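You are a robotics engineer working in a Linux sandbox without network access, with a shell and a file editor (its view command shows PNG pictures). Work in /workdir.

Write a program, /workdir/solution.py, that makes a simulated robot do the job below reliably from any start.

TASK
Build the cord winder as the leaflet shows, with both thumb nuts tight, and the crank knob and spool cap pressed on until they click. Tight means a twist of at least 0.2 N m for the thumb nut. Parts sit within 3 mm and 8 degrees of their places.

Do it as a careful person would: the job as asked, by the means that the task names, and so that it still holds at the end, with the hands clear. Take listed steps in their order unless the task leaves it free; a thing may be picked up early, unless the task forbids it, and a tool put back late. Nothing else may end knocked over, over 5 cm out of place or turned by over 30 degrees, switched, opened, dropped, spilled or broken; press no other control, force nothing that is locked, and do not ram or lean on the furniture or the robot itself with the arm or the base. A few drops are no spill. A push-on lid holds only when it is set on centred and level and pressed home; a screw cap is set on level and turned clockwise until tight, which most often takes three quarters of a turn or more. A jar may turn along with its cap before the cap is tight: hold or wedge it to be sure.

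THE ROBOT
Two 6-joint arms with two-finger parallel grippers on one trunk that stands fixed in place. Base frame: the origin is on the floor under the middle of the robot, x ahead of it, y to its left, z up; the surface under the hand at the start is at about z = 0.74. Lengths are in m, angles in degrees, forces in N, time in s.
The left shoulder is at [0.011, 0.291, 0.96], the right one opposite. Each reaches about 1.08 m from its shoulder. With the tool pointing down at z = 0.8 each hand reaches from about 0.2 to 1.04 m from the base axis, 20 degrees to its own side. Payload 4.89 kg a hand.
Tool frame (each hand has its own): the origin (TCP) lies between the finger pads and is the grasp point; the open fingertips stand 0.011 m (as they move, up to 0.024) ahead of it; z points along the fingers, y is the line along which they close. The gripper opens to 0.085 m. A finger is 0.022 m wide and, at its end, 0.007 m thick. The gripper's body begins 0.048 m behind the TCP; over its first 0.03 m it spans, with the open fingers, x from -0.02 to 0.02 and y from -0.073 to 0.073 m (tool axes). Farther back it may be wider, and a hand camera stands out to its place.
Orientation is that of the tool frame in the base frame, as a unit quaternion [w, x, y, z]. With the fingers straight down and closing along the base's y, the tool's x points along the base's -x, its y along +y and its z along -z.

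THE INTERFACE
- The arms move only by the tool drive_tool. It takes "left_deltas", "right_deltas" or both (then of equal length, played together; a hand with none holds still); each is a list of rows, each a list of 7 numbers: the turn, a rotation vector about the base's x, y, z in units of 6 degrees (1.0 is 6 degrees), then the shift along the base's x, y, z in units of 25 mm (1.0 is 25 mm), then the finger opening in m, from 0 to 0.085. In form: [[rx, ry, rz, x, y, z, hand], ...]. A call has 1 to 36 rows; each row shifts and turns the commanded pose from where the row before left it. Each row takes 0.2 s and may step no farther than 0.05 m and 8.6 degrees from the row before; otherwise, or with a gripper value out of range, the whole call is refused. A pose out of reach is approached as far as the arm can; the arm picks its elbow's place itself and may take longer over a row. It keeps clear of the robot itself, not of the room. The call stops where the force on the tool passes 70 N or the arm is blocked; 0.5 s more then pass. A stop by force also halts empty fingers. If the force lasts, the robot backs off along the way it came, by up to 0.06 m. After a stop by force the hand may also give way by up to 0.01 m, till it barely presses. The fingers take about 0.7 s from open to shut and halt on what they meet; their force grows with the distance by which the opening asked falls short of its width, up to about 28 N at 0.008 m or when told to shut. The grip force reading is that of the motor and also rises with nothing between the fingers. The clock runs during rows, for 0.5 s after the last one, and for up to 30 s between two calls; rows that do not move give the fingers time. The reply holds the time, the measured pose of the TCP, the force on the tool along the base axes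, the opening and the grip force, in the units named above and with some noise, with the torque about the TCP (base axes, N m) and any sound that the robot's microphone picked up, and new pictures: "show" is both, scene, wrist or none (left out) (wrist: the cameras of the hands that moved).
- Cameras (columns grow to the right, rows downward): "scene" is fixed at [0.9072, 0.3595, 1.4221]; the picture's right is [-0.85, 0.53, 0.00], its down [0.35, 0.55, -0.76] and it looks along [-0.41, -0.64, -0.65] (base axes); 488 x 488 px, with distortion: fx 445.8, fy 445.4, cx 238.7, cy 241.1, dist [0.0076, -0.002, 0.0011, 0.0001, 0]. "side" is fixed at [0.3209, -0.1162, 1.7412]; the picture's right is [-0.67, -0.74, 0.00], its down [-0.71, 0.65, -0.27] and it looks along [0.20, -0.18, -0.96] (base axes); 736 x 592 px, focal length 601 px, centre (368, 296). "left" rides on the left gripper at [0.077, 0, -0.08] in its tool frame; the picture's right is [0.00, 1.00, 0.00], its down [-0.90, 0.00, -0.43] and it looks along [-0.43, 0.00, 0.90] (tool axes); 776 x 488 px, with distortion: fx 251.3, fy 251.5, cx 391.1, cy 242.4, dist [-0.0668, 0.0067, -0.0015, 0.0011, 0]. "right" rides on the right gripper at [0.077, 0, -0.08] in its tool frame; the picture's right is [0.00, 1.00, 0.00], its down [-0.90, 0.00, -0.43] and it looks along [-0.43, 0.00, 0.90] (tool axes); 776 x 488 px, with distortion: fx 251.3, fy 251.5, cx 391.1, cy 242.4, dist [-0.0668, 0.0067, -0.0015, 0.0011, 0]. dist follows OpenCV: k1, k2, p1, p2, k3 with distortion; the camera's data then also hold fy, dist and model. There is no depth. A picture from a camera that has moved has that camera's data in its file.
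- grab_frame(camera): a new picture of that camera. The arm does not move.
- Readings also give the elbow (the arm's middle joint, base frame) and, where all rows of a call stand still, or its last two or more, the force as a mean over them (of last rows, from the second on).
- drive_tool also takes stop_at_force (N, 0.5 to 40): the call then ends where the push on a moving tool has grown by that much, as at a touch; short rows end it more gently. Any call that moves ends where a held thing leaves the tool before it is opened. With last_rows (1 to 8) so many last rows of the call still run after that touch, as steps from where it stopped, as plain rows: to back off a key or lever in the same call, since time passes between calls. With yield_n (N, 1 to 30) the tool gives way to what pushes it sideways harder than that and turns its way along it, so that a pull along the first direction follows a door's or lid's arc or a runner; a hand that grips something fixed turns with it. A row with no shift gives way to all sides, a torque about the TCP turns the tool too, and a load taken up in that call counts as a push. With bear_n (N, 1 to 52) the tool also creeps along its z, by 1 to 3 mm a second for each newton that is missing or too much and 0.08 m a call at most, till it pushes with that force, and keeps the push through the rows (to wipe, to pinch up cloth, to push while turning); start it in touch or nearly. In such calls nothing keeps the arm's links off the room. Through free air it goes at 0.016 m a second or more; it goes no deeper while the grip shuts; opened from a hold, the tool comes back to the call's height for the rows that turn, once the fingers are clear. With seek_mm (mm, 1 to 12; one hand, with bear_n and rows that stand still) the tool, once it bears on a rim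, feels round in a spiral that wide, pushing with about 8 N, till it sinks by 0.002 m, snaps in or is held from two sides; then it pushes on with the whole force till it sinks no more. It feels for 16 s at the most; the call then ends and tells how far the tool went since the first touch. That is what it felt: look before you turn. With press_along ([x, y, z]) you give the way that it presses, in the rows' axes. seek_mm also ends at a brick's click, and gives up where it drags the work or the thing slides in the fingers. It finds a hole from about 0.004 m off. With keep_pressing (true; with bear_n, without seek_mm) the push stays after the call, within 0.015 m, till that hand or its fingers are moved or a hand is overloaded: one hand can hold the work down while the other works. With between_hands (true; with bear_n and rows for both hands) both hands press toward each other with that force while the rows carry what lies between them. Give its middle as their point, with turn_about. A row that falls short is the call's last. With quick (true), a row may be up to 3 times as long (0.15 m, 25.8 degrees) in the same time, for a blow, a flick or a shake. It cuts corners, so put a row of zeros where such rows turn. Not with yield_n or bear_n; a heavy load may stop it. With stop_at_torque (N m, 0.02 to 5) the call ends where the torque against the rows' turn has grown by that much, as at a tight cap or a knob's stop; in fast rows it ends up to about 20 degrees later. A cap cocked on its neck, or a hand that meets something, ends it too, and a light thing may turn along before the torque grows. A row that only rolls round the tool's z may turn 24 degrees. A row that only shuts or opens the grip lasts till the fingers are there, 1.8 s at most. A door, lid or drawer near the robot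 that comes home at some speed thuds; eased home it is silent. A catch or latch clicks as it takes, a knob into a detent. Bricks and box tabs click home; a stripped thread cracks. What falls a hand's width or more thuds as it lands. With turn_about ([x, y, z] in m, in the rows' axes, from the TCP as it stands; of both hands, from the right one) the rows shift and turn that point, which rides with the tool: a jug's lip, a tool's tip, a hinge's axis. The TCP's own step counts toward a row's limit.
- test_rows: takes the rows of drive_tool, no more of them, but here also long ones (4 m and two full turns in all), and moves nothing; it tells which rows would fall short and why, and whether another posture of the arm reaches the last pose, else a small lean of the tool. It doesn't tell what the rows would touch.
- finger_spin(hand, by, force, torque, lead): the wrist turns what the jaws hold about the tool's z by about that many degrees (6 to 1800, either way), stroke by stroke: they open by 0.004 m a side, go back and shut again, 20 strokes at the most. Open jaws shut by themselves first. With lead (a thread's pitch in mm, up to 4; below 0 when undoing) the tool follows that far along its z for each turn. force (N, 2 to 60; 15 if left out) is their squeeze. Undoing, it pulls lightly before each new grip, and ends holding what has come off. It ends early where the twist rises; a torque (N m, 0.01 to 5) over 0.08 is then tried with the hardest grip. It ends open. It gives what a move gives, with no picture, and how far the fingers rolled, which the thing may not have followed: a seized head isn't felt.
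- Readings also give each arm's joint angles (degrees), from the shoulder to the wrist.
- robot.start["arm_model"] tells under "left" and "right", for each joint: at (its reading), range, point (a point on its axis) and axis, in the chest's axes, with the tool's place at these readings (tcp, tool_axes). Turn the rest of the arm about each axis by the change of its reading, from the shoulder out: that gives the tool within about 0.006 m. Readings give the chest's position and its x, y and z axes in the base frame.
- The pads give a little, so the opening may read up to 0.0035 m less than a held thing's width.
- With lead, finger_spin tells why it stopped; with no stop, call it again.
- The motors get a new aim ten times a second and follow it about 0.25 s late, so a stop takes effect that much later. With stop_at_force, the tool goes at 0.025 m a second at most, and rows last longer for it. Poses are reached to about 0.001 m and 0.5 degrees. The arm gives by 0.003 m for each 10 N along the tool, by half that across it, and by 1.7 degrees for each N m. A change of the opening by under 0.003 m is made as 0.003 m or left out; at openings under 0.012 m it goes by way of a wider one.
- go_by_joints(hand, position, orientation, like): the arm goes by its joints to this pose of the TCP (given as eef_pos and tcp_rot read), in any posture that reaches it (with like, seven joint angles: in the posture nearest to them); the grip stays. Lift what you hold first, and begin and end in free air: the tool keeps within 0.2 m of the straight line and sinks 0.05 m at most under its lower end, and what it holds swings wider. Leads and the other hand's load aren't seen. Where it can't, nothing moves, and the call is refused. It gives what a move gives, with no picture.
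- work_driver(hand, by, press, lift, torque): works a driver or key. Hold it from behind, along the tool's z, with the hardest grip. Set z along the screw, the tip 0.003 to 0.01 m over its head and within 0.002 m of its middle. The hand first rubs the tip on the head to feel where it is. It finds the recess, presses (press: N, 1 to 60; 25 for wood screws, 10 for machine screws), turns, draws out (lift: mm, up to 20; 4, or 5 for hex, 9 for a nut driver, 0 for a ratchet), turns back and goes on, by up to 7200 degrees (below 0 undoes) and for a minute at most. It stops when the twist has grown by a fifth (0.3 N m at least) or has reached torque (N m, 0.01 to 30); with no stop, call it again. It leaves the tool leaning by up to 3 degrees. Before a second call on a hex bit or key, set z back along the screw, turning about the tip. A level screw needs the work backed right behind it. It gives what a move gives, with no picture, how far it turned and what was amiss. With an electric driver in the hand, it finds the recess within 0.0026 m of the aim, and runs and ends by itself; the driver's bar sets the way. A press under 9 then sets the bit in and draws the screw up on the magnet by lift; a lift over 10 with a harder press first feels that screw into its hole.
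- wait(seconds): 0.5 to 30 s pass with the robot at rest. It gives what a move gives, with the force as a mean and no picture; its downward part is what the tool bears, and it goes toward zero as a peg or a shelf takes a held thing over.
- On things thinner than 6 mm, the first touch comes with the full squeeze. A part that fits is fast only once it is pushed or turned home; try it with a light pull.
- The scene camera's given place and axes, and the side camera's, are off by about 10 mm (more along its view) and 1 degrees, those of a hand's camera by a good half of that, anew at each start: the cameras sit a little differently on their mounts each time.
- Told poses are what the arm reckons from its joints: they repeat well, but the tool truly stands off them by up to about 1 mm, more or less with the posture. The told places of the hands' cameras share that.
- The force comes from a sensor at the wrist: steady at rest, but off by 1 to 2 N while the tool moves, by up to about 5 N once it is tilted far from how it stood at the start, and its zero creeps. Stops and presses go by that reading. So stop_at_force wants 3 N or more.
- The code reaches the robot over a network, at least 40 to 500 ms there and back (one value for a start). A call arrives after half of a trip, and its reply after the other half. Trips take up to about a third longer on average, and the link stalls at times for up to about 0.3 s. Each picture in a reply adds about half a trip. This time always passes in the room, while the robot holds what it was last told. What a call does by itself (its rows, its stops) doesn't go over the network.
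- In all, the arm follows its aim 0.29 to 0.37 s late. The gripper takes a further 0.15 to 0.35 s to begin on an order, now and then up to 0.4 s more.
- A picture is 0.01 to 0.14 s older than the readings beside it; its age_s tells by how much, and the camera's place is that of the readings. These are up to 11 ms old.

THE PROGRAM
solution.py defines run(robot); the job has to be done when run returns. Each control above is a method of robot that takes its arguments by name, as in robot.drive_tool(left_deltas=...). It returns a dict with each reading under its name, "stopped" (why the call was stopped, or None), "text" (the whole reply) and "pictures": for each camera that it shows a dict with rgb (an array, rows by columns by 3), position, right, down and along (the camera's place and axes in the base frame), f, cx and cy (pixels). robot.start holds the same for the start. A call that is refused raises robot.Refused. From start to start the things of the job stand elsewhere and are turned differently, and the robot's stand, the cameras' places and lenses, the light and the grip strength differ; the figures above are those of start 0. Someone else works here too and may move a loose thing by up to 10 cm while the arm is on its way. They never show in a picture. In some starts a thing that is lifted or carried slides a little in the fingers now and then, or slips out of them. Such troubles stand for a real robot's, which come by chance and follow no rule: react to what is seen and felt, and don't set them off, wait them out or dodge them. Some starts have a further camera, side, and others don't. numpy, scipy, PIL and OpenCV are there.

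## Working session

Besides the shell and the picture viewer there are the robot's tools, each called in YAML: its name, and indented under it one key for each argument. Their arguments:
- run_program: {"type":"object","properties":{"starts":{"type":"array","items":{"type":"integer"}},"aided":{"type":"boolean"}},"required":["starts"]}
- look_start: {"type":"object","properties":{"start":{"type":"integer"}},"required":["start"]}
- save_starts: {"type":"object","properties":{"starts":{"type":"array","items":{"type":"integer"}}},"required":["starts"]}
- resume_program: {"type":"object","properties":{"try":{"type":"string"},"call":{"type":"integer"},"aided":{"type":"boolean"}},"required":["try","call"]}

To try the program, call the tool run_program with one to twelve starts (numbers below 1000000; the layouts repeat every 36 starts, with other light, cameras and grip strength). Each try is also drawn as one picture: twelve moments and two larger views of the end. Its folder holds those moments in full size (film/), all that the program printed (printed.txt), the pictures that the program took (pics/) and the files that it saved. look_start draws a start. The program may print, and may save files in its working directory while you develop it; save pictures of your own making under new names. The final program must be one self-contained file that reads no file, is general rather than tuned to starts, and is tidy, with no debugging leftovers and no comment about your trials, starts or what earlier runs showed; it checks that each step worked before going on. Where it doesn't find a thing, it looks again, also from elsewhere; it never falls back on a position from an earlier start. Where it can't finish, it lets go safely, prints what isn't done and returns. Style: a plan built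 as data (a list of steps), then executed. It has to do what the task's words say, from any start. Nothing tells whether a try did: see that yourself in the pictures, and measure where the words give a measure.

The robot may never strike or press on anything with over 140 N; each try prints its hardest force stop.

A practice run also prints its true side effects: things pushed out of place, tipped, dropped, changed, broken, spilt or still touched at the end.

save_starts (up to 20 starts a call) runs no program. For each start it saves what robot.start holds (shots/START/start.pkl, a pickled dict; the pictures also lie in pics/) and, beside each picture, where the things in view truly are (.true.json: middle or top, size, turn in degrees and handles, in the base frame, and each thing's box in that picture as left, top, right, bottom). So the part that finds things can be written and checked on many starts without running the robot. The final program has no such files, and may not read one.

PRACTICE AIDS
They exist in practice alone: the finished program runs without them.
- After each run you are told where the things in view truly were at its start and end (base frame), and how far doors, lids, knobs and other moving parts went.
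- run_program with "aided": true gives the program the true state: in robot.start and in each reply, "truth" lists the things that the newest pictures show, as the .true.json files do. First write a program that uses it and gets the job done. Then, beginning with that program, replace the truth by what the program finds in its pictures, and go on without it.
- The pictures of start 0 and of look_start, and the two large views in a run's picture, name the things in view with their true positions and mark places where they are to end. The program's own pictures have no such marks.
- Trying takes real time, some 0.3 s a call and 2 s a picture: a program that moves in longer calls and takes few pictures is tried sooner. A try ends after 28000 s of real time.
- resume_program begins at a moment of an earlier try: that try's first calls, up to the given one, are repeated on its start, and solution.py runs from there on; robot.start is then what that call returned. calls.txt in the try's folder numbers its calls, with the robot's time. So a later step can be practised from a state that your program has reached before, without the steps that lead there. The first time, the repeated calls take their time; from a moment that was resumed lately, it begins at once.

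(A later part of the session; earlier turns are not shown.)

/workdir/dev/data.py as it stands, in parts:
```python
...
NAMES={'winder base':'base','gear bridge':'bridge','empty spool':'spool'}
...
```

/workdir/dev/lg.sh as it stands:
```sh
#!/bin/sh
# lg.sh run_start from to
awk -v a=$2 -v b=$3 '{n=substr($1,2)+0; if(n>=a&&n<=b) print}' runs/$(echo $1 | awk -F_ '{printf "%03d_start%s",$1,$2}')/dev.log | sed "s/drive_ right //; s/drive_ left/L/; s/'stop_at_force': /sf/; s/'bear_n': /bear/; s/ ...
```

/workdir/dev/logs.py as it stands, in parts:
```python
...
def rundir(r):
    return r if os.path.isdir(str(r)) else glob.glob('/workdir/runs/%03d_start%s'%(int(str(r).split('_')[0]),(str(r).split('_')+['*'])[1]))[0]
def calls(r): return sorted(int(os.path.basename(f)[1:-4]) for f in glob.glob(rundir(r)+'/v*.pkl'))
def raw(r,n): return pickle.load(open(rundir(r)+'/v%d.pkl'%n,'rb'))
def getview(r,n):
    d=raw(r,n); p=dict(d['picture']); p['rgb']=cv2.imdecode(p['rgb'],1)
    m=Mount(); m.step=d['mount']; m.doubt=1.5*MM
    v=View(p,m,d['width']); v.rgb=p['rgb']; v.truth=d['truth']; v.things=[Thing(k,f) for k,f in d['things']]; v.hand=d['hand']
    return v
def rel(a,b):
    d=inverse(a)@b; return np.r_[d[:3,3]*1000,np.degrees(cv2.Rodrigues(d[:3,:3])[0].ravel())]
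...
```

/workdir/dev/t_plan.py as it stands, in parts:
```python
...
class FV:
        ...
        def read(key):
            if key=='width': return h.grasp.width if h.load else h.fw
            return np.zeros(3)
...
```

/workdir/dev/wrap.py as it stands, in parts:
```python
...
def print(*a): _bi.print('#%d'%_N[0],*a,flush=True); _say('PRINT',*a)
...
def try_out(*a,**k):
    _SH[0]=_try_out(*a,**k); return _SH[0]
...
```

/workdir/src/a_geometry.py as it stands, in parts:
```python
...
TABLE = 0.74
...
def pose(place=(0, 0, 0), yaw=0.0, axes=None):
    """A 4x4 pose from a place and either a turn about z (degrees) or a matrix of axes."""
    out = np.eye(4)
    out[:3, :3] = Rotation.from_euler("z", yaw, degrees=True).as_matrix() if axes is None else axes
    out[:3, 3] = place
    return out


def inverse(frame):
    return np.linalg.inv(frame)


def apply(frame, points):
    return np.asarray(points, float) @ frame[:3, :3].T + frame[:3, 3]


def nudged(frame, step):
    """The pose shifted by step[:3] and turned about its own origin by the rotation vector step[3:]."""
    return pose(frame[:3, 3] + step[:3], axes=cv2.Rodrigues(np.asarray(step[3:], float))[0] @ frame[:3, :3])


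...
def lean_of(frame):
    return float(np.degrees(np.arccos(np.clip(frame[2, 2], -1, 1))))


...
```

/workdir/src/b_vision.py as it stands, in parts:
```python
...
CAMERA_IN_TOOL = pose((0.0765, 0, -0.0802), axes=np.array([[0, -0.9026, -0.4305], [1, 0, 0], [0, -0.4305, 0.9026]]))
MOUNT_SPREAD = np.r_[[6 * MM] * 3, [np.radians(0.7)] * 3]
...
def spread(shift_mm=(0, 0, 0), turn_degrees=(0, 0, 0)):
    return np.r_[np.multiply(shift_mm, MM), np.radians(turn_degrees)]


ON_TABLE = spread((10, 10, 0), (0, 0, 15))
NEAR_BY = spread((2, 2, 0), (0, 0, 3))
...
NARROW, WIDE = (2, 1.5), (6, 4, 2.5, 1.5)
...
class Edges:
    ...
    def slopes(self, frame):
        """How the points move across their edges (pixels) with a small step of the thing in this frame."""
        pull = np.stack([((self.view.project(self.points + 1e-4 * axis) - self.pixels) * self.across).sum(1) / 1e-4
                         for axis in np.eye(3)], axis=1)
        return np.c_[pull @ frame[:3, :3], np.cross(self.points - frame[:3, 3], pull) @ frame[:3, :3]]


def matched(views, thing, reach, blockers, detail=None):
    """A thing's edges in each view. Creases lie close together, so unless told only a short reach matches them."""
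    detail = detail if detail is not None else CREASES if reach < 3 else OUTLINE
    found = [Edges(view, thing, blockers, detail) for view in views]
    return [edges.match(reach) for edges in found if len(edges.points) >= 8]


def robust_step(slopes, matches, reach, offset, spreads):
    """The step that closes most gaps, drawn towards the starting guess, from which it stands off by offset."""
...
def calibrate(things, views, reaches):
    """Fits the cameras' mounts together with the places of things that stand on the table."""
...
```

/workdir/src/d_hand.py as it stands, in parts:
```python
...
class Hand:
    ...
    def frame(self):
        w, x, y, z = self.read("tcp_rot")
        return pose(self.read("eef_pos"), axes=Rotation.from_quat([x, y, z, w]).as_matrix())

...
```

```bash
cd /workdir && cat > dev/t_base.py <<'EOF'
exec(open('/workdir/dev/logs.py').read())
import re
def scene(r,n,anchor):
    v=getview(r,n); d=raw(r,n); base=next(t for t in v.things if t.kind=='base'); mv=anchor@inverse(base.frame)
    built=[v.things[i] for i in d['built']] if 'built' in d else [t for t in v.things if t is base or (t.frame[2,3]>TABLE+.01 and np.abs(apply(inverse(base.frame),t.frame[:3,3]))[1]<.004 and lean_of(t.frame)<4 and t.frame[2,3]<TABLE+.081)]
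    for t in v.things:
        if t in built: t.frame=mv@t.frame
        else:
            T=[q for q in v.truth if NAMES.get(q['name'],q['name'])==t.kind and q['foot_top_z'][0]>TABLE+.008]
            if T and t.frame[2,3]>TABLE+.005 or T and np.linalg.norm(T[0]['centre']-v.tool[:3,3])<.04 and t.kind!='thumb nut' or T and t.kind=='thumb nut' and np.linalg.norm(t.middle-v.tool[:3,3])<.5:
                q=min(T,key=lambda q:np.linalg.norm(q['centre']-v.tool[:3,3]))
                if np.linalg.norm(q['centre']-v.tool[:3,3])<.05: t.frame=pose(q['centre'],q['yaw'])@pose(-t.shape.middle)
    return v,base,[t for t in built if t.kind=='bridge'],built
if __name__=='__main__':
  for r in sys.argv[1:]:
    log=open(rundir(r)+'/dev.log').read()
    ns=sorted({int(m) for m in re.findall(r'#(\d+) t\d+  base ',log)}&set(calls(r)))
    n0=int(re.search(r'#(\d+) t\d+ STEP put_on large',log).group(1))
    first=min(n for n in calls(r) if n>n0); anchor=next(f for k,f in raw(r,first)['things'] if k=='base')
    print(r)
    for n in ns:
        if n<=n0: continue
        v,base,riders,built=scene(r,n,anchor)
        out=[]
        for sp,re_ in ((NEAR_BY,NARROW),(spread((1,1,0),(0,0,.3)),(2,1.5)),(spread((.3,.3,0),(0,0,.1)),(3,2,1.5)),(ON_TABLE,WIDE)):
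            v,base,riders,built=scene(r,n,anchor)
            s=try_out(base,[anchor],[v],v.things,sp,re_,riders=riders)
            out.append('%s %.2f'%(rel(anchor,base.frame)[[0,1,5]],s))
        T=[q for q in v.truth if q['name']=='winder base']
        print(n,' | '.join('%-22s'%o for o in out), apply(inverse(anchor),T[0]['centre'])[:2]*1000 if T else '')
EOF
export OMP_NUM_THREADS=1 OPENBLAS_NUM_THREADS=1; python dev/t_base.py 17_2 17_14
```

```text
17_2
34 [-0.   0.4 -0.1] 0.72  | [-0.   0.4 -0.1] 0.72  | [-0.   0.4 -0.1] 0.72  | [-0.   0.4 -0.1] 0.72  [0.7 0.6]
35 [-0.1  0.4 -0.1] 0.75  | [-0.1  0.4 -0.1] 0.75  | [-0.1  0.4 -0.1] 0.75  | [-0.1  0.4 -0.1] 0.75  [0.7 0.6]
43 [-0.2  0.7 -0. ] 0.71  | [-0.2  0.7 -0. ] 0.71  | [-0.1  0.6 -0.1] 0.71  | [-0.1  0.7 -0. ] 0.71  [0.7 0.6]
58 [-0.1 -0.5  0. ] 0.67  | [-0.1 -0.5  0. ] 0.67  | [-0.1 -0.5 -0. ] 0.67  | [-0.1 -0.5  0. ] 0.67  [0.7 0.6]
59 [-0.1 -0.4 -0. ] 0.66  | [-0.1 -0.4 -0. ] 0.66  | [-0.1 -0.4 -0. ] 0.66  | [-0.1 -0.4 -0. ] 0.66  [0.7 0.6]
65 [-0.  -0.5 -0.1] 0.70  | [-0.  -0.5 -0.1] 0.70  | [-0.  -0.5 -0.1] 0.70  | [-0.  -0.5 -0.1] 0.70  [0.7 0.6]
82 [-0.5 -0.  -0.1] 0.65  | [-0.5 -0.  -0.1] 0.64  | [-0.4 -0.  -0.1] 0.65  | [-0.5 -0.  -0.1] 0.65  [0.7 0.6]
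83 [-0.2 -0.1 -0.1] 0.67  | [-0.2 -0.1 -0.1] 0.67  | [-0.2 -0.1 -0.1] 0.67  | [-0.2 -0.1 -0.1] 0.67  [0.7 0.6]
89 [-0.  -0.1 -0.1] 0.69  | [-0.  -0.1 -0.1] 0.69  | [-0.  -0.1 -0.1] 0.69  | [-0.  -0.1 -0.1] 0.69  [0.7 0.6]
95 [ 0.   0.2 -0.1] 0.79  | [ 0.   0.2 -0.1] 0.79  | [ 0.   0.2 -0. ] 0.79  | [ 0.   0.2 -0.1] 0.79  [0.7 0.6]
96 [ 0.   0.1 -0.1] 0.84  | [ 0.   0.1 -0.1] 0.84  | [ 0.   0.  -0.1] 0.84  | [ 0.   0.1 -0.1] 0.84  [0.7 0.6]
103 [-0.2  0.2 -0.1] 0.77  | [-0.2  0.2 -0.1] 0.76  | [-0.2  0.2 -0.1] 0.77  | [-0.2  0.2 -0.1] 0.76  [0.7 0.6]
109 [-0.5  0.1  0. ] 0.35  | [-0.5  0.1  0. ] 0.35  | [-0.5  1.2  0.4] 0.46  | [-0.5  0.   0.9] 0.35  [0.7 0.6]
110 [-0.4  0.1 -0. ] 0.33  | [-0.4  0.1 -0. ] 0.34  | [-0.3  0.1 -0. ] 0.33  | [-0.3 -0.4  0.9] 0.27  [0.7 0.6]
120 [-0.4  0.3 -0.2] 0.28  | [-0.4  0.3 -0.2] 0.28  | [-0.3  0.6  0.7] 0.25  | [ 0.  -0.4  0.8] 0.20  [0.7 0.6]
137 [-0.5  0.  -0.2] 0.26  | [-0.5  0.  -0.2] 0.26  | [-0.3  1.8  0.2] 0.43  | [-0.3 -0.   1.1] 0.24  [0.7 0.6]
159 [ 0.1 -0.1 -0.2] 0.63  | [ 0.1 -0.1 -0.2] 0.63  | [ 0.1 -0.1 -0.2] 0.63  | [-0.3 -2.   0.7] 0.52  [0.7 0.6]
160 [ 0.2 -0.3 -0.1] 0.62  | [ 0.2 -0.3 -0.1] 0.62  | [ 0.2 -0.4 -0.1] 0.62  | [-0.1 -2.2  0.8] 0.50  [0.7 0.6]
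175 [-0.6  0.5 -0.2] 0.83  | [-0.6  0.5 -0.2] 0.83  | [-0.6  0.5 -0.1] 0.83  | [-0.6  0.5 -0.2] 0.83  [0.7 0.6]
329 [ 0.1 -0.1 -0.2] 0.63  | [ 0.1 -0.1 -0.2] 0.63  | [ 0.1 -0.1 -0.2] 0.63  | [-0.3 -1.9  0.7] 0.54  [0.7 0.6]
330 [ 0.  -0.6 -0.2] 0.62  | [ 0.  -0.6 -0.2] 0.62  | [ 0.  -0.7 -0.2] 0.62  | [-0.2 -2.4  0.7] 0.49  [0.7 0.6]
336 [ 0.2 -0.8  0. ] 0.58  | [ 0.2 -0.8  0. ] 0.58  | [ 0.2 -0.7 -0. ] 0.58  | [ 0.2 -0.8  0. ] 0.58  [0.7 0.6]
381 [ 0.3 -0.4 -0.1] 0.54  | [ 0.3 -0.4 -0.1] 0.54  | [ 0.3 -0.4 -0.1] 0.54  | [ 0.3 -0.7  0.1] 0.53  [0.7 0.6]
391 [-0.6  1.  -0.1] 0.75  | [-0.6  1.  -0.1] 0.75  | [-0.3  1.  -0.1] 0.74  | [-0.6  1.1 -0.2] 0.76  [0.7 0.6]
392 [-0.8  0.8 -0.2] 0.67  | [-0.8  0.8 -0.2] 0.67  | [-0.5  0.8 -0.1] 0.66  | [-0.8  1.  -0.3] 0.66  [0.7 0.6]
400 [-0.3  1.  -0.2] 0.81  | [-0.3  1.  -0.2] 0.81  | [-0.1  1.  -0.2] 0.81  | [-0.4  1.  -0.3] 0.81  [0.7 0.6]
407 [-0.8  1.7 -0.2] 0.63  | [-0.8  1.6 -0.2] 0.62  | [-0.7  1.9 -0.2] 0.63  | [-0.8  1.9 -0.3] 0.64  [0.7 0.6]
408 [-0.8  1.2  0.1] 0.51  | [-0.8  1.2  0.1] 0.51  | [-0.6  1.6 -0.1] 0.55  | [-0.7  1.7 -0.3] 0.57  [0.7 0.6]
419 [-0.3  0.1 -0.3] 0.75  | [-0.2  0.1 -0.3] 0.76  | [-0.2  0.  -0.2] 0.76  | [-0.2  0.1 -0.3] 0.75  [0.7 0.6]
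420 [-0.4  0.2 -0.2] 0.73  | [-0.4  0.2 -0.2] 0.73  | [-0.4  0.1 -0.2] 0.73  | [-0.4  0.2 -0.2] 0.73  [0.7 0.6]
426 [-0.3  0.2 -0.2] 0.74  | [-0.3  0.2 -0.2] 0.75  | [-0.3  0.1 -0.1] 0.74  | [-0.3  0.2 -0.2] 0.74  [0.7 0.6]
432 [-0.4  0.2 -0.3] 0.75  | [-0.4  0.2 -0.3] 0.75  | [-0.3  0.1 -0.2] 0.75  | [-0.9  0.2 -0.3] 0.73  [0.7 0.6]
433 [-0.1 -0.  -0.3] 0.74  | [-0.1 -0.  -0.3] 0.74  | [-0.1 -0.1 -0.2] 0.74  | [-0.5 -0.  -0.3] 0.72  [0.7 0.6]
445 [-0.4 -0.6 -0.2] 0.70  | [-0.4 -0.6 -0.2] 0.70  | [-0.3 -0.6 -0.2] 0.71  | [-0.4 -0.6 -0.2] 0.70  [0.7 0.6]
446 [-0.2 -0.5 -0.2] 0.68  | [-0.2 -0.5 -0.2] 0.68  | [-0.1 -0.5 -0.2] 0.68  | [-2.5 -0.5 -0.2] 0.68  [0.7 0.6]
454 [-0.2 -0.8 -0.2] 0.68  | [-0.2 -0.8 -0.2] 0.68  | [-0.1 -0.8 -0.2] 0.68  | [-0.2 -0.8 -0.2] 0.68  [0.7 0.6]
458 [-0.4  0.5 -0.2] 0.79  | [-0.4  0.5 -0.2] 0.79  | [-0.4  0.4 -0.2] 0.79  | [-0.4  0.5 -0.2] 0.79  [0.7 0.6]
17_14
23 [-0.  0.  0.] 0.61     | [-0.  0.  0.] 0.61     | [-0.  0.  0.] 0.61     | [-0.   0.   0.1] 0.61  [-0.5  0.4]
24 [-0.1 -0.2  0.1] 0.59  | [-0.1 -0.2  0.1] 0.59  | [-0.1 -0.2  0.1] 0.59  | [-0.1 -0.2  0.1] 0.59  [-0.5  0.4]
32 [-0. -0.  0.] 0.63     | [-0. -0.  0.] 0.63     | [-0.  0.  0.] 0.63     | [-0. -0.  0.] 0.63     [-0.5  0.4]
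49 [ 0.3  0.2 -0. ] 0.61  | [ 0.3  0.2 -0. ] 0.61  | [ 0.3  0.2 -0. ] 0.61  | [ 0.3  0.2 -0. ] 0.61  [-0.5  0.4]
50 [ 0.2  0.3 -0. ] 0.58  | [ 0.2  0.3 -0. ] 0.58  | [ 0.2  0.3 -0. ] 0.58  | [ 0.2  0.3 -0. ] 0.58  [-0.5  0.4]
58 [ 0.2  0.3 -0.1] 0.61  | [ 0.2  0.3 -0.1] 0.61  | [ 0.2  0.3 -0.1] 0.61  | [ 0.2  0.3 -0.1] 0.62  [-0.5  0.4]
73 [-0.2 -0.2 -0.1] 0.57  | [-0.2 -0.2 -0.1] 0.57  | [-0.2 -0.2 -0.1] 0.57  | [-0.2 -0.2 -0.1] 0.57  [-0.5  0.4]
74 [-0.  -0.3 -0. ] 0.60  | [-0.  -0.3 -0. ] 0.60  | [-0.  -0.3 -0. ] 0.60  | [-0.  -0.3 -0. ] 0.60  [-0.5  0.4]
80 [ 0.1  0.1 -0.1] 0.66  | [ 0.1  0.1 -0.1] 0.66  | [ 0.1  0.1 -0.1] 0.66  | [ 0.1  0.1 -0.1] 0.66  [-0.5  0.4]
86 [-0.  -0.3 -0.1] 0.74  | [-0.  -0.3 -0.1] 0.74  | [-0.  -0.3 -0.1] 0.74  | [ 0.  -0.3 -0.1] 0.74  [-0.5  0.4]
87 [ 0.  -0.1 -0.1] 0.68  | [ 0.  -0.1 -0.1] 0.68  | [-0.  -0.1 -0.1] 0.68  | [ 0.  -0.1 -0.1] 0.68  [-0.5  0.4]
106 [ 0.3 -0.1 -0. ] 0.65  | [ 0.3 -0.1 -0. ] 0.65  | [ 0.3 -0.1 -0. ] 0.65  | [ 0.3 -0.1 -0. ] 0.65  [-0.5  0.4]
111 [ 0.  -0.  -0.1] 0.63  | [ 0.  -0.  -0.1] 0.63  | [ 0.  -0.  -0.1] 0.63  | [ 0.  -0.  -0.1] 0.63  [-0.5  0.4]
112 [ 0.  -0.  -0.1] 0.69  | [ 0.  -0.  -0.1] 0.68  | [ 0.  -0.  -0.1] 0.69  | [ 0.  -0.  -0.1] 0.68  [-0.5  0.4]
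130 [ 0.5  0.  -0. ] 0.64  | [ 0.5  0.  -0. ] 0.64  | [ 0.4  0.  -0. ] 0.63  | [ 0.5  0.  -0. ] 0.64  [-0.5  0.4]
135 [ 0.  -0.  -0.1] 0.74  | [-0.  -0.  -0.1] 0.74  | [-0.  -0.1 -0.1] 0.74  | [ 0.  -0.  -0.1] 0.74  [-0.5  0.4]
136 [ 0.   0.1 -0.1] 0.68  | [ 0.   0.1 -0.1] 0.68  | [ 0.   0.1 -0.1] 0.68  | [ 0.   0.1 -0.1] 0.68  [-0.5  0.4]
154 [0.2 0.  0. ] 0.63     | [0.2 0.  0. ] 0.63     | [0.2 0.  0. ] 0.63     | [0.2 0.  0. ] 0.63     [-0.5  0.4]
159 [-0.  -0.  -0.1] 0.76  | [-0.  -0.1 -0.1] 0.76  | [-0.  -0.1 -0.1] 0.76  | [ 0.  -0.  -0.1] 0.76  [-0.5  0.4]
160 [ 0.   0.  -0.1] 0.62  | [ 0.   0.  -0.1] 0.62  | [ 0.   0.  -0.1] 0.62  | [ 0.   0.  -0.1] 0.62  [-0.5  0.4]
169 [-0.2  0.  -0.1] 0.66  | [-0.2  0.  -0.1] 0.66  | [-0.2  0.  -0.1] 0.66  | [-0.2  0.  -0.1] 0.66  [-0.5  0.4]
175 [-0.4  0.4  0.1] 0.54  | [-0.4  0.4  0.1] 0.54  | [-0.4  0.4  0. ] 0.54  | [3.5 0.4 0.1] 0.50     [-0.5  0.4]
176 [-0.2  0.1 -0.1] 0.48  | [-0.2  0.1 -0.1] 0.48  | [-0.2  0.1 -0. ] 0.48  | [-0.2  0.1 -0.1] 0.48  [-0.5  0.4]
182 [-0.3  0.4 -0. ] 0.45  | [-0.3  0.5 -0. ] 0.45  | [-0.3  0.4 -0. ] 0.45  | [-0.3  0.5 -0. ] 0.45  [-0.5  0.4]
200 [-0.3  0.6 -0.1] 0.49  | [-0.3  0.6 -0.1] 0.49  | [-0.3  0.5 -0.1] 0.49  | [-0.3  0.6 -0.1] 0.49  [-0.5  0.4]
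210 [ 0.7  0.7 -0.1] 0.59  | [ 0.7  0.7 -0.1] 0.59  | [ 0.6  0.6 -0.1] 0.59  | [ 0.7  0.7 -0.1] 0.59  [-0.5  0.4]
211 [ 0.8  0.6 -0.1] 0.61  | [ 0.8  0.6 -0.1] 0.61  | [ 0.8  0.5 -0.1] 0.61  | [ 0.8  0.6 -0.1] 0.61  [-0.5  0.4]
219 [0.2 1.  0. ] 0.53     | [0.2 1.  0. ] 0.53     | [0.2 0.9 0.1] 0.53     | [1.4 0.9 0.1] 0.56     [0.5 0.4]
264 [ 0.6  0.6 -0. ] 0.50  | [ 0.6  0.6 -0. ] 0.50  | [0.6 0.6 0. ] 0.50     | [1.8 0.6 0. ] 0.52     [0.5 0.4]
274 [ 1.1  0.1 -0.2] 0.77  | [ 1.1  0.1 -0.2] 0.77  | [ 0.   0.1 -0.2] 0.77  | [ 1.1  0.1 -0.2] 0.77  [0.5 0.4]
275 [ 0.9  0.2 -0.2] 0.76  | [ 0.9  0.2 -0.2] 0.76  | [ 0.   0.2 -0.1] 0.77  | [ 0.9  0.2 -0.2] 0.76  [0.5 0.4]
283 [ 1.   0.1 -0.2] 0.80  | [ 1.   0.1 -0.2] 0.80  | [ 0.9  0.1 -0.1] 0.80  | [ 1.1  0.1 -0.2] 0.80  [0.5 0.4]
289 [ 0.9  0.1 -0.1] 0.63  | [ 0.9  0.2 -0.1] 0.63  | [ 0.6  0.2 -0.1] 0.62  | [ 0.9  0.1 -0.1] 0.63  [0.5 0.4]
290 [ 1.1  0.2 -0.1] 0.66  | [ 1.1  0.2 -0.1] 0.66  | [ 0.7  0.2 -0.1] 0.65  | [ 1.1  0.2 -0.1] 0.66  [0.5 0.4]
302 [ 0.9  0.4 -0.1] 0.71  | [ 0.9  0.3 -0.1] 0.71  | [ 0.8  0.3 -0.1] 0.71  | [ 0.9  0.4 -0.1] 0.70  [0.5 0.4]
303 [ 1.3  0.4 -0.1] 0.68  | [ 1.2  0.4 -0.1] 0.68  | [ 1.3  0.3 -0.1] 0.68  | [ 1.4  0.4 -0.1] 0.67  [0.5 0.4]
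309 [ 1.3  0.5 -0.1] 0.69  | [ 1.3  0.5 -0.1] 0.69  | [ 1.2  0.5 -0.1] 0.69  | [ 1.3  0.5 -0.1] 0.68  [0.5 0.4]
315 [ 1.   0.2 -0.1] 0.61  | [ 1.   0.2 -0.1] 0.61  | [ 1.   0.2 -0. ] 0.62  | [ 1.1  0.2 -0.1] 0.61  [0.5 0.4]
316 [ 1.1  0.2 -0. ] 0.64  | [ 1.1  0.2 -0. ] 0.64  | [ 1.   0.2 -0. ] 0.63  | [ 1.1  0.2 -0. ] 0.63  [0.5 0.4]
327 [ 1.4  0.4 -0. ] 0.60  | [ 1.4  0.4 -0. ] 0.61  | [1.4 0.3 0. ] 0.60     | [ 1.5  0.4 -0. ] 0.60  [0.5 0.4]
328 [ 1.4  0.4 -0.1] 0.59  | [ 1.4  0.4 -0.1] 0.59  | [1.3 0.2 0. ] 0.59     | [ 1.4  0.4 -0.1] 0.59  [0.5 0.4]
334 [ 0.9  0.7 -0.1] 0.71  | [ 0.9  0.6 -0.1] 0.71  | [ 0.8  0.6 -0.1] 0.71  | [ 0.9  0.7 -0.1] 0.71  [0.5 0.4]
338 [ 1.   0.3 -0.1] 0.63  | [ 1.   0.3 -0.1] 0.63  | [ 0.9  0.3 -0.1] 0.63  | [ 1.   0.3 -0.1] 0.63  [0.5 0.4]
```

```bash
cd /workdir && cat > /tmp/t.py <<'EOF'
__name__='x'
exec(open('/workdir/dev/t_base.py').read())
import re
for r in ('17_2','17_14'):
    log=open(rundir(r)+'/dev.log').read()
    ns=sorted({int(m) for m in re.findall(r'#(\d+) t\d+  base ',log)}&set(calls(r)))
    n0=int(re.search(r'#(\d+) t\d+ STEP put_on large',log).group(1))
    first=min(n for n in calls(r) if n>n0); anchor=next(f for k,f in raw(r,first)['things'] if k=='base')
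    ns=[n for n in ns if n>n0]
    S=[scene(r,n,anchor) for n in ns]
    m=S[0][0].mount; print('mount',m.step*1000)
    for s in S: s[0].mount=m
    A=anchor
    for reach in (2.5,2,1.5,1.5,1.5):
        rows=[];ms=[]
        for v,base,riders,built in S:
            for t in [base]+riders:
                for e in matched([v],t,reach,v.things):
                    rows.append(np.c_[-e.slopes(v.camera),e.slopes(pose(A[:3,3]))]); ms.append(e)
        st=robust_step(np.vstack(rows),ms,reach,np.r_[m.step,np.zeros(6)],np.r_[MOUNT_SPREAD,ON_TABLE])
        m.step=m.step+st[:6]; B=nudged(A,st[6:])
        for v,base,riders,built in S:
            for t in built: t.frame=B@inverse(A)@t.frame
        A=B
        print(m.step*1000,rel(anchor,A))
    for n,(v,base,riders,built) in zip(ns,S):
        s=try_out(base,[A],[v],v.things,riders=riders); print(n,rel(A,base.frame)[[0,1,5]],'%.2f'%s,end=' ; ')
    print()
EOF
export OMP_NUM_THREADS=1 OPENBLAS_NUM_THREADS=1; python /tmp/t.py
```

```text
mount [ -0.3   6.6  -3.6 -14.1   3.5  -0. ]
[ -0.1   6.4  -3.7 -15.2   2.4   7. ] [-0.1  0.1  0.  -0.   0.  -0.5]
[  0.1   7.1  -3.5 -12.7   0.5  10.2] [-0.3  0.3  0.  -0.   0.  -0.7]
[  0.    7.4  -3.4 -11.5   0.6  10.3] [-0.4  0.3  0.  -0.   0.  -0.7]
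[ -0.    7.5  -3.4 -11.5   0.6  10.3] [-0.4  0.3  0.  -0.   0.  -0.7]
[ -0.    7.5  -3.4 -11.5   0.6  10.3] [-0.4  0.3  0.  -0.   0.  -0.7]
34 [ 0.8 -0.3 -0. ] 0.72 ; 35 [ 0.8 -0.3 -0. ] 0.74 ; 43 [ 0.6 -0.1  0. ] 0.71 ; 58 [-0.  -0.2  0.1] 0.67 ; 59 [-0.1  0.   0.1] 0.66 ; 65 [ 0.1 -0.2  0.1] 0.70 ; 82 [-0.5 -0.1  0.1] 0.63 ; 83 [-0.4 -0.1  0.1] 0.67 ; 89 [ 0.1 -0.2  0.1] 0.68 ; 95 [ 0.  -0.1  0.1] 0.80 ; 96 [ 0.  -0.3  0.1] 0.84 ; 103 [ 0.1 -0.1  0. ] 0.77 ; 109 [-0.1 -0.   0. ] 0.64 ; 110 [ 0.2 -0.1  0. ] 0.63 ; 120 [-0.2  0.3 -0.1] 0.61 ; 137 [-0.2  0.1 -0.1] 0.59 ; 159 [ 0.   0.3 -0.1] 0.62 ; 160 [ 0.1  0.1 -0. ] 0.62 ; 175 [-0.3  0.1 -0.1] 0.82 ; 329 [ 0.   0.3 -0.1] 0.63 ; 330 [-0.1 -0.2 -0.1] 0.61 ; 336 [ 0.1 -0.4  0.1] 0.57 ; 381 [ 0.2  0.  -0. ] 0.53 ; 391 [-0.7  0.4  0.1] 0.71 ; 392 [-1.   0.3 -0. ] 0.64 ; 400 [ 0.2  0.4 -0.1] 0.78 ; 407 [-0.7  1.1 -0.1] 0.63 ; 408 [-0.7  0.8 -0.3] 0.56 ; 419 [-0.2  0.1 -0.2] 0.75 ; 420 [-0.4  0.2 -0.1] 0.72 ; 426 [-0.2  0.2 -0.1] 0.74 ; 432 [-0.3  0.3 -0.1] 0.74 ; 433 [-0.   0.  -0.1] 0.73 ; 445 [ 0.4  0.1 -0. ] 0.71 ; 446 [ 0.8  0.2 -0.1] 0.68 ; 454 [ 0.6 -0.1 -0. ] 0.70 ; 458 [-0.2  0.1 -0.1] 0.79 ; 
mount [ 3.9  0.   2.9 -6.2 -5.6 -1.9]
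[ 3.4  0.3  3.2 -5.7 -3.5 -3.6] [0.1 0.3 0.  0.  0.  0.1]
[ 3.3  0.3  3.3 -5.6 -3.4 -3.8] [0.1 0.3 0.  0.  0.  0.1]
[ 3.3  0.3  3.3 -5.5 -3.4 -3.8] [0.1 0.3 0.  0.  0.  0.1]
[ 3.3  0.3  3.3 -5.5 -3.4 -3.8] [0.1 0.3 0.  0.  0.  0.1]
[ 3.3  0.3  3.3 -5.5 -3.4 -3.8] [0.  0.3 0.  0.  0.  0.1]
23 [-0.1  0.1  0.1] 0.60 ; 24 [-0.1 -0.2  0.1] 0.60 ; 32 [-0.1  0.   0.1] 0.63 ; 49 [-0.1 -0.3  0.1] 0.61 ; 50 [-0.3 -0.1  0.1] 0.56 ; 58 [-0.2 -0.2  0. ] 0.62 ; 73 [-0.5 -0.3  0. ] 0.58 ; 74 [-0.3 -0.4  0.1] 0.60 ; 80 [-0.3 -0.1  0. ] 0.67 ; 86 [ 0.  -0.4  0. ] 0.69 ; 87 [ 0.  -0.2 -0. ] 0.68 ; 106 [ 0.3 -0.3  0. ] 0.65 ; 111 [ 0.  -0.2  0. ] 0.64 ; 112 [ 0.  -0.1 -0. ] 0.70 ; 130 [ 0.5 -0.1  0.1] 0.64 ; 135 [ 0.  -0.1 -0.1] 0.72 ; 136 [ 0. -0. -0.] 0.69 ; 154 [ 0.2 -0.1  0.1] 0.64 ; 159 [ 0. -0. -0.] 0.66 ; 160 [ 0.  -0.1 -0. ] 0.63 ; 169 [-0.5 -0.1 -0. ] 0.65 ; 175 [-0.3  0.2  0.2] 0.54 ; 176 [-0.1 -0.2  0.1] 0.48 ; 182 [-0.2  0.2  0.1] 0.45 ; 200 [-0.2  0.3  0. ] 0.47 ; 210 [ 0.3  0.1 -0. ] 0.60 ; 211 [ 0.4 -0.  -0. ] 0.61 ; 219 [0.3 0.4 0.1] 0.49 ; 264 [0.1 0.1 0. ] 0.48 ; 274 [ 0.7  0.  -0.1] 0.77 ; 275 [ 0.5  0.2 -0.1] 0.77 ; 283 [ 0.7  0.1 -0.1] 0.80 ; 289 [ 0.6 -0.  -0. ] 0.63 ; 290 [1.  0.1 0. ] 0.66 ; 302 [ 0.5  0.1 -0.1] 0.71 ; 303 [ 1.   0.2 -0. ] 0.68 ; 309 [ 1.   0.3 -0.1] 0.69 ; 315 [0.8 0.1 0. ] 0.62 ; 316 [0.9 0.  0. ] 0.64 ; 327 [ 1.2 -0.   0. ] 0.60 ; 328 [ 1.1  0.1 -0. ] 0.58 ; 334 [ 0.6  0.2 -0. ] 0.73 ; 338 [ 1.1  0.1 -0. ] 0.63 ; 
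```

```bash
cd /workdir && cat > /tmp/t.py <<'EOF'
__name__='x'
exec(open('/workdir/dev/t_base.py').read())
import re
def zroll(step): return (CAMERA_IN_TOOL[:3,:3]@step[3:])[2]*1000
for r in sys.argv[1:]:
    log=open(rundir(r)+'/dev.log').read()
    ns=sorted({int(m) for m in re.findall(r'#(\d+) t\d+  base ',log)}&set(calls(r)))
    n0=int(re.search(r'#(\d+) t\d+ STEP put_on large',log).group(1))
    first=min(n for n in calls(r) if n>n0); anchor=next(f for k,f in raw(r,first)['things'] if k=='base')
    ns=[n for n in ns if n>n0]
    if len(ns)<8: continue
    S=[scene(r,n,anchor) for n in ns]
    m=S[0][0].mount; used=m.step.copy()
    for s in S: s[0].mount=m
    A=anchor
    for reach in (2.5,2,1.5,1.5,1.5):
        rows=[];ms=[]
        for v,base,riders,built in S:
            for t in [base]+riders:
                for e in matched([v],t,reach,v.things):
                    rows.append(np.c_[-e.slopes(v.camera),e.slopes(pose(A[:3,3]))]); ms.append(e)
        st=robust_step(np.vstack(rows),ms,reach,np.r_[m.step,np.zeros(6)],np.r_[MOUNT_SPREAD,ON_TABLE])
        m.step=m.step+st[:6]; B=nudged(A,st[6:])
        for v,base,riders,built in S:
            for t in built: t.frame=B@inverse(A)@t.frame
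        A=B
    ref=m.step.copy()
    nm=int(re.search(r'#(\d+) t\d+  mount',log).group(1))
    V=[getview(r,n) for n in calls(r) if n<=nm]; V=[v for v in V if v.hand=='right']; last=V[-1]
    surv=last.mount.step.copy()
    for v in V: v.mount=last.mount
    things=[t for t in last.things if t.kind!='leaflet']
    t0=time.time(); calibrate(things,V,(4,2.5,1.5,1.5))
    print(r,'ref',ref*1000,'zroll ref %.1f used %.1f survey %.1f joint %.1f'%tuple(map(zroll,(ref,used,surv,last.mount.step))),'\n    used-ref',(used-ref)*1000,'joint-ref',(last.mount.step-ref)*1000,'%.1fs'%(time.time()-t0))
EOF
export OMP_NUM_THREADS=1 OPENBLAS_NUM_THREADS=1; python /tmp/t.py 17_2 17_14 15_1 15_3 15_6 15_9 15_16 > /tmp/o1 2>&1 & python /tmp/t.py 15_21 15_22 15_25 15_26 15_28 15_32 > /tmp/o2 2>&1; wait; cat /tmp/o1 /tmp/o2
```

```text
17_2 ref [ -0.    7.5  -3.4 -11.5   0.6  10.3] zroll ref 9.0 used -1.5 survey 8.5 joint 8.7 
    used-ref [ -0.3  -0.8  -0.2  -2.6   2.9 -10.3] joint-ref [ 0.1 -1.  -0.5 -3.3 -0.  -0.3] 3.2s
17_14 ref [ 3.3  0.3  3.3 -5.5 -3.4 -3.8] zroll ref -2.0 used 0.7 survey -2.1 joint -2.0 
    used-ref [ 0.6 -0.3 -0.4 -0.7 -2.2  1.9] joint-ref [-0.   0.2 -0.4  1.5  0.5  0.2] 3.2s
15_1 ref [ -6.9  -1.   -2.5 -11.1  -5.5 -10. ] zroll ref -6.7 used -0.1 survey -6.7 joint -6.7 
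    used-ref [ 0.3  0.6  0.   2.7 -0.   7.3] joint-ref [-0.5  1.2 -0.1  4.8  3.8  1.8] 2.9s
15_6 ref [ 0.5 -4.4  3.9 -3.4 -5.4  2.2] zroll ref 4.3 used -2.1 survey 1.9 joint 1.5 
    used-ref [-0.3 -1.2  0.  -3.6  2.6 -5.9] joint-ref [-0.1 -0.5 -0.  -1.1  1.1 -2.6] 2.5s
15_9 ref [-2.3  4.1  7.4 -0.9  1.1  0.9] zroll ref 0.4 used 1.6 survey -1.5 joint -1.2 
    used-ref [-0.3 -1.  -0.2 -4.7  1.2  2. ] joint-ref [-0.4 -0.5 -0.2 -2.4  1.7 -0.9] 2.1s
15_16 ref [ 0.8  6.3  4.  -9.3  8.4 -4.2] zroll ref -7.5 used 0.6 survey -5.6 joint -6.0 
    used-ref [ 0.6 -0.6 -0.1 -2.4 -2.5  7.7] joint-ref [-0.4  0.1 -0.1  0.3  2.2  2.7] 2.5s
15_21 ref [  5.3   3.7   0.4  -1.9   3.1 -10.7] zroll ref -11.0 used -1.4 survey -13.8 joint -13.6 
    used-ref [ 1.1 -1.4  0.2 -4.2 -5.4  8.1] joint-ref [-0.1 -0.8  0.  -2.   1.3 -2.2] 3.4s
15_22 ref [ 2.3 -0.1  4.3  5.2  5.1  2.4] zroll ref -0.1 used -4.3 survey 0.3 joint 0.5 
    used-ref [ 0.9 -0.2  0.2 -2.2 -1.8 -5.6] joint-ref [ 1.   0.4  0.2  0.1 -2.4 -0.5] 3.4s
15_25 ref [ -1.   -1.6  -0.8 -15.6   4.    3.3] zroll ref 1.3 used -3.8 survey -0.5 joint -0.7 
    used-ref [-0.1 -1.  -0.1 -2.7  1.9 -4.7] joint-ref [-0.  -0.4  0.2 -0.   1.  -1.7] 3.1s
15_26 ref [-0.8 -1.6 -2.9 -0.9  4.9  3.2] zroll ref 0.8 used 2.0 survey -8.2 joint -8.3 
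    used-ref [ 0.8 -0.1  0.2 -1.6 -3.1 -0.1] joint-ref [-0.4  0.4 -0.   0.4  3.1 -8.6] 2.4s
15_28 ref [ 1.2  2.3  9.5  3.4  4.4 -2.7] zroll ref -4.3 used 0.7 survey -2.9 joint -2.0 
    used-ref [ 0.7 -0.1  0.1 -0.4 -2.8  4.2] joint-ref [ 0.6  0.1  0.1  0.2 -2.2  1.5] 2.3s
15_32 ref [ 0.1  3.4  5.1  4.2 -5.1  7.2] zroll ref 8.7 used 7.5 survey 8.6 joint 8.5 
    used-ref [-0.6 -0.6 -0.3 -2.   4.1  0.6] joint-ref [-0.3 -0.6 -0.4 -2.5  2.9  1.1] 2.6s
```

```bash
cd /workdir && sh dev/lg.sh 17_2 158 330 190 | grep -v "sf\|bear" | head -70; grep -h "examined" runs/017_start*/dev.log | grep -v "thumb" | cut -c1-170
```

```text
#158 t502 held thumb nut w25.3 [-0.2 0.1 -0.1 0. -0.1 0. ] 0.39
#159 t508 base [ 0.6 1.1 -0.2] 0.28
#159 t508 hold True [ 0.3 0.6 -0. 0. -0. -0.1] 0.66
#160 t509 base [ 0.1 -0.1 0.1] 0.31
#160 t509 hold True [-0. 0.1 -0. 0. -0. -0. ] 0.68
#163 t517 wiggle 0.5 0 sank 0.0
#165 t522 wiggle 1.1 0 sank 0.0
#167 t528 wiggle 1.7 0 sank -0.0
#169 t533 wiggle 2.3 0 sank 0.0
#169 t533 PRINT Setback: the thumb nut does not find its seat.
#170 t537 {} [ 740.7 -259.3 788.2] F [ 0.1 -0.4 2.1] w0.0 row 17: the held thing left the tool 
#175 t553 base [-0.7 -2.6 0.1] 0.75
#175 t553 arc [229.6 129.6]
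#181 t578 examined thumb nut [ 746. -266. 746.] -> [ 745.2 -266.9 750.9] lean 41 agr 0.38 true[ 0.8 -0.1 0.1] tilt 42
#198 t642 examined thumb nut [850. 6. 788.] -> [854.3 2.1 788.4] lean 94 agr 0.42 true[-1.3 1.9 -4.4] tilt 0
#201 t664 examined thumb nut [ 842. -106. 758.] -> [ 868.4 -128.8 762.1] lean 92 agr 0.44 true[-15.4 132.8 21.9] tilt 0
#201 t664 PRINT Setback: no hand can get at the thumb nut.
#202 t677 arc [229.6 129.6]
#208 t701 examined thumb nut [ 746. -270. 746.] -> [ 745.3 -266.4 750.9] lean 41 agr 0.42 true[ 0.7 -0.6 0.1] tilt 42
#212 t731 examined thumb nut [1142. 2. 746.] -> [1098.3 29.3 750.4] lean 88 agr 0.14 true[-245.3 -25.3 33.6] tilt 0
#216 t762 examined thumb nut [1110. -2. 764.] -> [1079. 29.8 766.6] lean 82 agr 0.13 true[-226. -25.8 17.4] tilt 0
#219 t784 examined thumb nut [1186. -2. 746.] -> [1137.8 -1.5 752.7] lean 90 agr 0.04 true[-284.8 5.5 31.3] tilt 0
#236 t847 examined thumb nut [ 842. -106. 758.] -> [ 866.6 -135.8 763.9] lean 83 agr 0.42 true[-13.6 139.8 20.1] tilt 0
#236 t847 PRINT Setback: no hand can get at the thumb nut.
#237 t860 arc [229.6 129.6]
#243 t884 examined thumb nut [ 746. -270. 746.] -> [ 745. -266.6 750.9] lean 41 agr 0.38 true[ 1. -0.4 0.1] tilt 42
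#246 t909 examined thumb nut [1142. -2. 746.] -> [1098.6 30.7 752.7] lean 90 agr 0.25 true[-245.6 -26.7 31.3] tilt 0
#249 t932 examined thumb nut [1110. -14. 782.] -> [1084.8 32.2 750.9] lean 41 agr 0.24 true[-231.8 -28.2 33.1] tilt 0
#252 t955 examined thumb nut [1078. -22. 806.] -> [1087.1 38.1 748.4] lean 36 agr 0.37 true[-234.1 -34.1 35.6] tilt 0
#269 t1018 examined thumb nut [850. 6. 788.] -> [852.5 5.7 786.1] lean 138 agr 0.44 true[ 0.5 -1.7 -2.1] tilt 0
#269 t1018 PRINT Setback: no hand can get at the thumb nut.
#270 t1032 arc [229.6 129.6]
#276 t1056 examined thumb nut [ 746. -270. 746.] -> [ 744.8 -266.7 750.9] lean 41 agr 0.37 true[ 1.2 -0.3 0.1] tilt 42
#280 t1086 examined thumb nut [1118. 14. 746.] -> [1100. 80.1 754.6] lean 142 agr 0.18 true[-247. -76.1 29.4] tilt 0
#283 t1107 examined thumb nut [1082. 30. 776.] -> [1101.2 85.5 754.2] lean 142 agr 0.18 true[-248.2 -81.5 29.8] tilt 0
#286 t1131 examined thumb nut [1086. 74. 836.] -> [1098.6 72.3 760.7] lean 141 agr 0.19 true[-245.6 -68.3 23.3] tilt 0
#303 t1195 examined thumb nut [854. 10. 782.] -> [846.4 32.7 752.7] lean 101 agr 0.13 true[ 6.6 -28.7 31.3] tilt 0
#306 t1219 examined thumb nut [842. 282. 776.] -> [855. 290.7 762.1] lean 15 agr 0.23 true[ -2. -286.7 21.9] tilt 0
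#310 t1250 examined thumb nut [ 842. -106. 758.] -> [ 865.1 -123.9 761.8] lean 41 agr 0.21 true[-12.1 127.9 22.2] tilt 0
#314 t1279 examined thumb nut [854. 314. 758.] -> [855.2 290.4 761.8] lean 18 agr 0.24 true[ -2.2 -286.4 22.2] tilt 0
#314 t1279 grasp thumb nut right drawback 13 lean 20 roll 113
#316 t1301 recognise thumb nut [-0.7 0.3 0.1] 0.47
#316 t1301 grasp thumb nut right drawback 13 lean 30 roll 106
#317 t1304 recognise thumb nut [-0.1 -0.2 -0.7] 0.68
#319 t1310 held thumb nut w25.3 [ 0.8 -1. -1.7 -0. -0.2 -0. ] 0.41
#320 t1312 hold True [-0.1 0.4 0. 0. -0. 0. ] 0.55
#324 t1319 put down thumb nut [ 739.8 -260.1 747.6] lean 0 known 1
#324 t1319 grasp thumb nut right drawback 0 lean 0 roll 88
#325 t1322 recognise thumb nut [-0.4 -0.4 -3.9] 0.74
#325 t1322 grasp thumb nut right drawback 0 lean 0 roll 84
#326 t1324 recognise thumb nut [ 0.2 -0.1 -0. ] 0.70
#328 t1330 held thumb nut w25.9 [ 0.3 0. -0. -0.1 0.2 0.1] 0.55
#329 t1334 base [ 0.6 -0.6 -0.1] 0.63
#329 t1334 hold True [-0.1 0.2 -0. -0. -0. -0. ] 0.65
#330 t1336 base [-0.1 -0.6 0. ] 0.62
#330 t1336 hold True [-0. -0.1 0. -0. -0. -0. ] 0.65
#68 t222  examined idler gear [690.  -2. 746.] -> [690.1  -1.4 745. ] lean 0 agr 0.62 true[-0.1  0.4  0. ] tilt 0
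```

```bash
cd /workdir && cat dev/t_hunt.py dev/hunt.sh dev/drops.py
```

```text
exec(open('/workdir/dev/drops.py').read())
import time
cs=cases(); sel=sys.argv[1:]
if sel and sel[0] in '01': cs=cs[int(sel[0])::2]; sel=sel[1:]
ims=[]
for r in cs:
    if sel and r['tag'] not in sel and r['kind'].replace(' ','_') not in sel: continue
    far,near=views_of(r); k=r['kind']; known=[t for i,t in enumerate(near[0].things) if i!=r['index']]; tc=np.array(r['truth']['centre'])
    t0=time.time(); P=Patch(r['place'],.28); pl=P.place(np.moveaxis(np.indices(P.counts),0,-1)); fav=(1-.8*ndimage.binary_dilation(r['clutter'],iterations=2)[WORK_AREA.cells(pl.reshape(-1,2))].reshape(P.counts))/(1+(np.linalg.norm(pl-r['place'][:2],axis=2)/.2)**2); L=lumps(k,far,P,known,fav,4)
    d=[np.linalg.norm((p-tc)[:2])*1000 for p,s in L]; rank=int(np.argmin(d)) if d else -1
    L2=lumps(k,near,Patch(r['spot'],.05),known,1.,1); spot=L2[0][0] if L2 else r['spot']; t1=time.time()
    b=find_anyhow(k,near+far*(k=='bridge'),spot,known); t2=time.time()
    tilt=r['truth']['tilt']; tilt=min(tilt,180-tilt) if k in SAME_BOTH_WAYS_UP else tilt
    e=(b.middle-tc)*1000; bad=np.abs(e).max()>2.5 or abs(lean_of(b.frame)-tilt)>5
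    print('%-7s %-12s tilt %3d far: rank %d d %3.0f %s | near d %2.0f | err %s dtilt %4.0f agr %.2f  %.0f+%.0fs %s'%(r['tag'],k,tilt,rank,min(d or [999]),' '.join('%.2f'%s for p,s in L),np.linalg.norm(spot-tc)*1000,e,lean_of(b.frame)-tilt,agreement(b,near,known),t1-t0,t2-t1,'BAD' if bad else ''),flush=True)
    if sel: ims+=[cv2.resize(crop(v,[b],tc,int(min(200,SHAPES[k].radius*2400)),3,known,label=r['tag']),(300,300),interpolation=cv2.INTER_AREA) for v in near]
if ims: sheet(ims,6)
export OMP_NUM_THREADS=1 OPENBLAS_NUM_THREADS=1; cd /workdir; (python dev/t_hunt.py 0 > /tmp/h0.txt 2>&1 & python dev/t_hunt.py 1 > /tmp/h1.txt 2>&1; wait); cat /tmp/h0.txt /tmp/h1.txt | sort -k2,3 | sed 's/  */ /g' > /tmp/h.txt; grep -E "BAD|far: rank [^0]|Error|rank 0 d [3-9][0-9] |rank 0 d [0-9]{3}" /tmp/h.txt; wc -l /tmp/h.txt
exec(open('/workdir/dev/logs.py').read())
def cases():
    out=[]
    for rd in sorted(glob.glob('/workdir/runs/016_*')):
        if not os.path.exists(rd+'/drops.pkl'): continue
        recs,cl=pickle.load(open(rd+'/drops.pkl','rb'))
        for r in recs: r.update(rd=rd,clutter=cl,tag='%s#%d'%(rd.split('start')[-1],r['n2'])); out.append(r)
    return out
def views_of(r):
    ns=calls(r['rd']); far=[getview(r['rd'],n) for n in ns if r['n0']<n<=r['n1']]; near=[getview(r['rd'],n) for n in ns if r['n1']<n<=r['n2']]
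    return far,near
```

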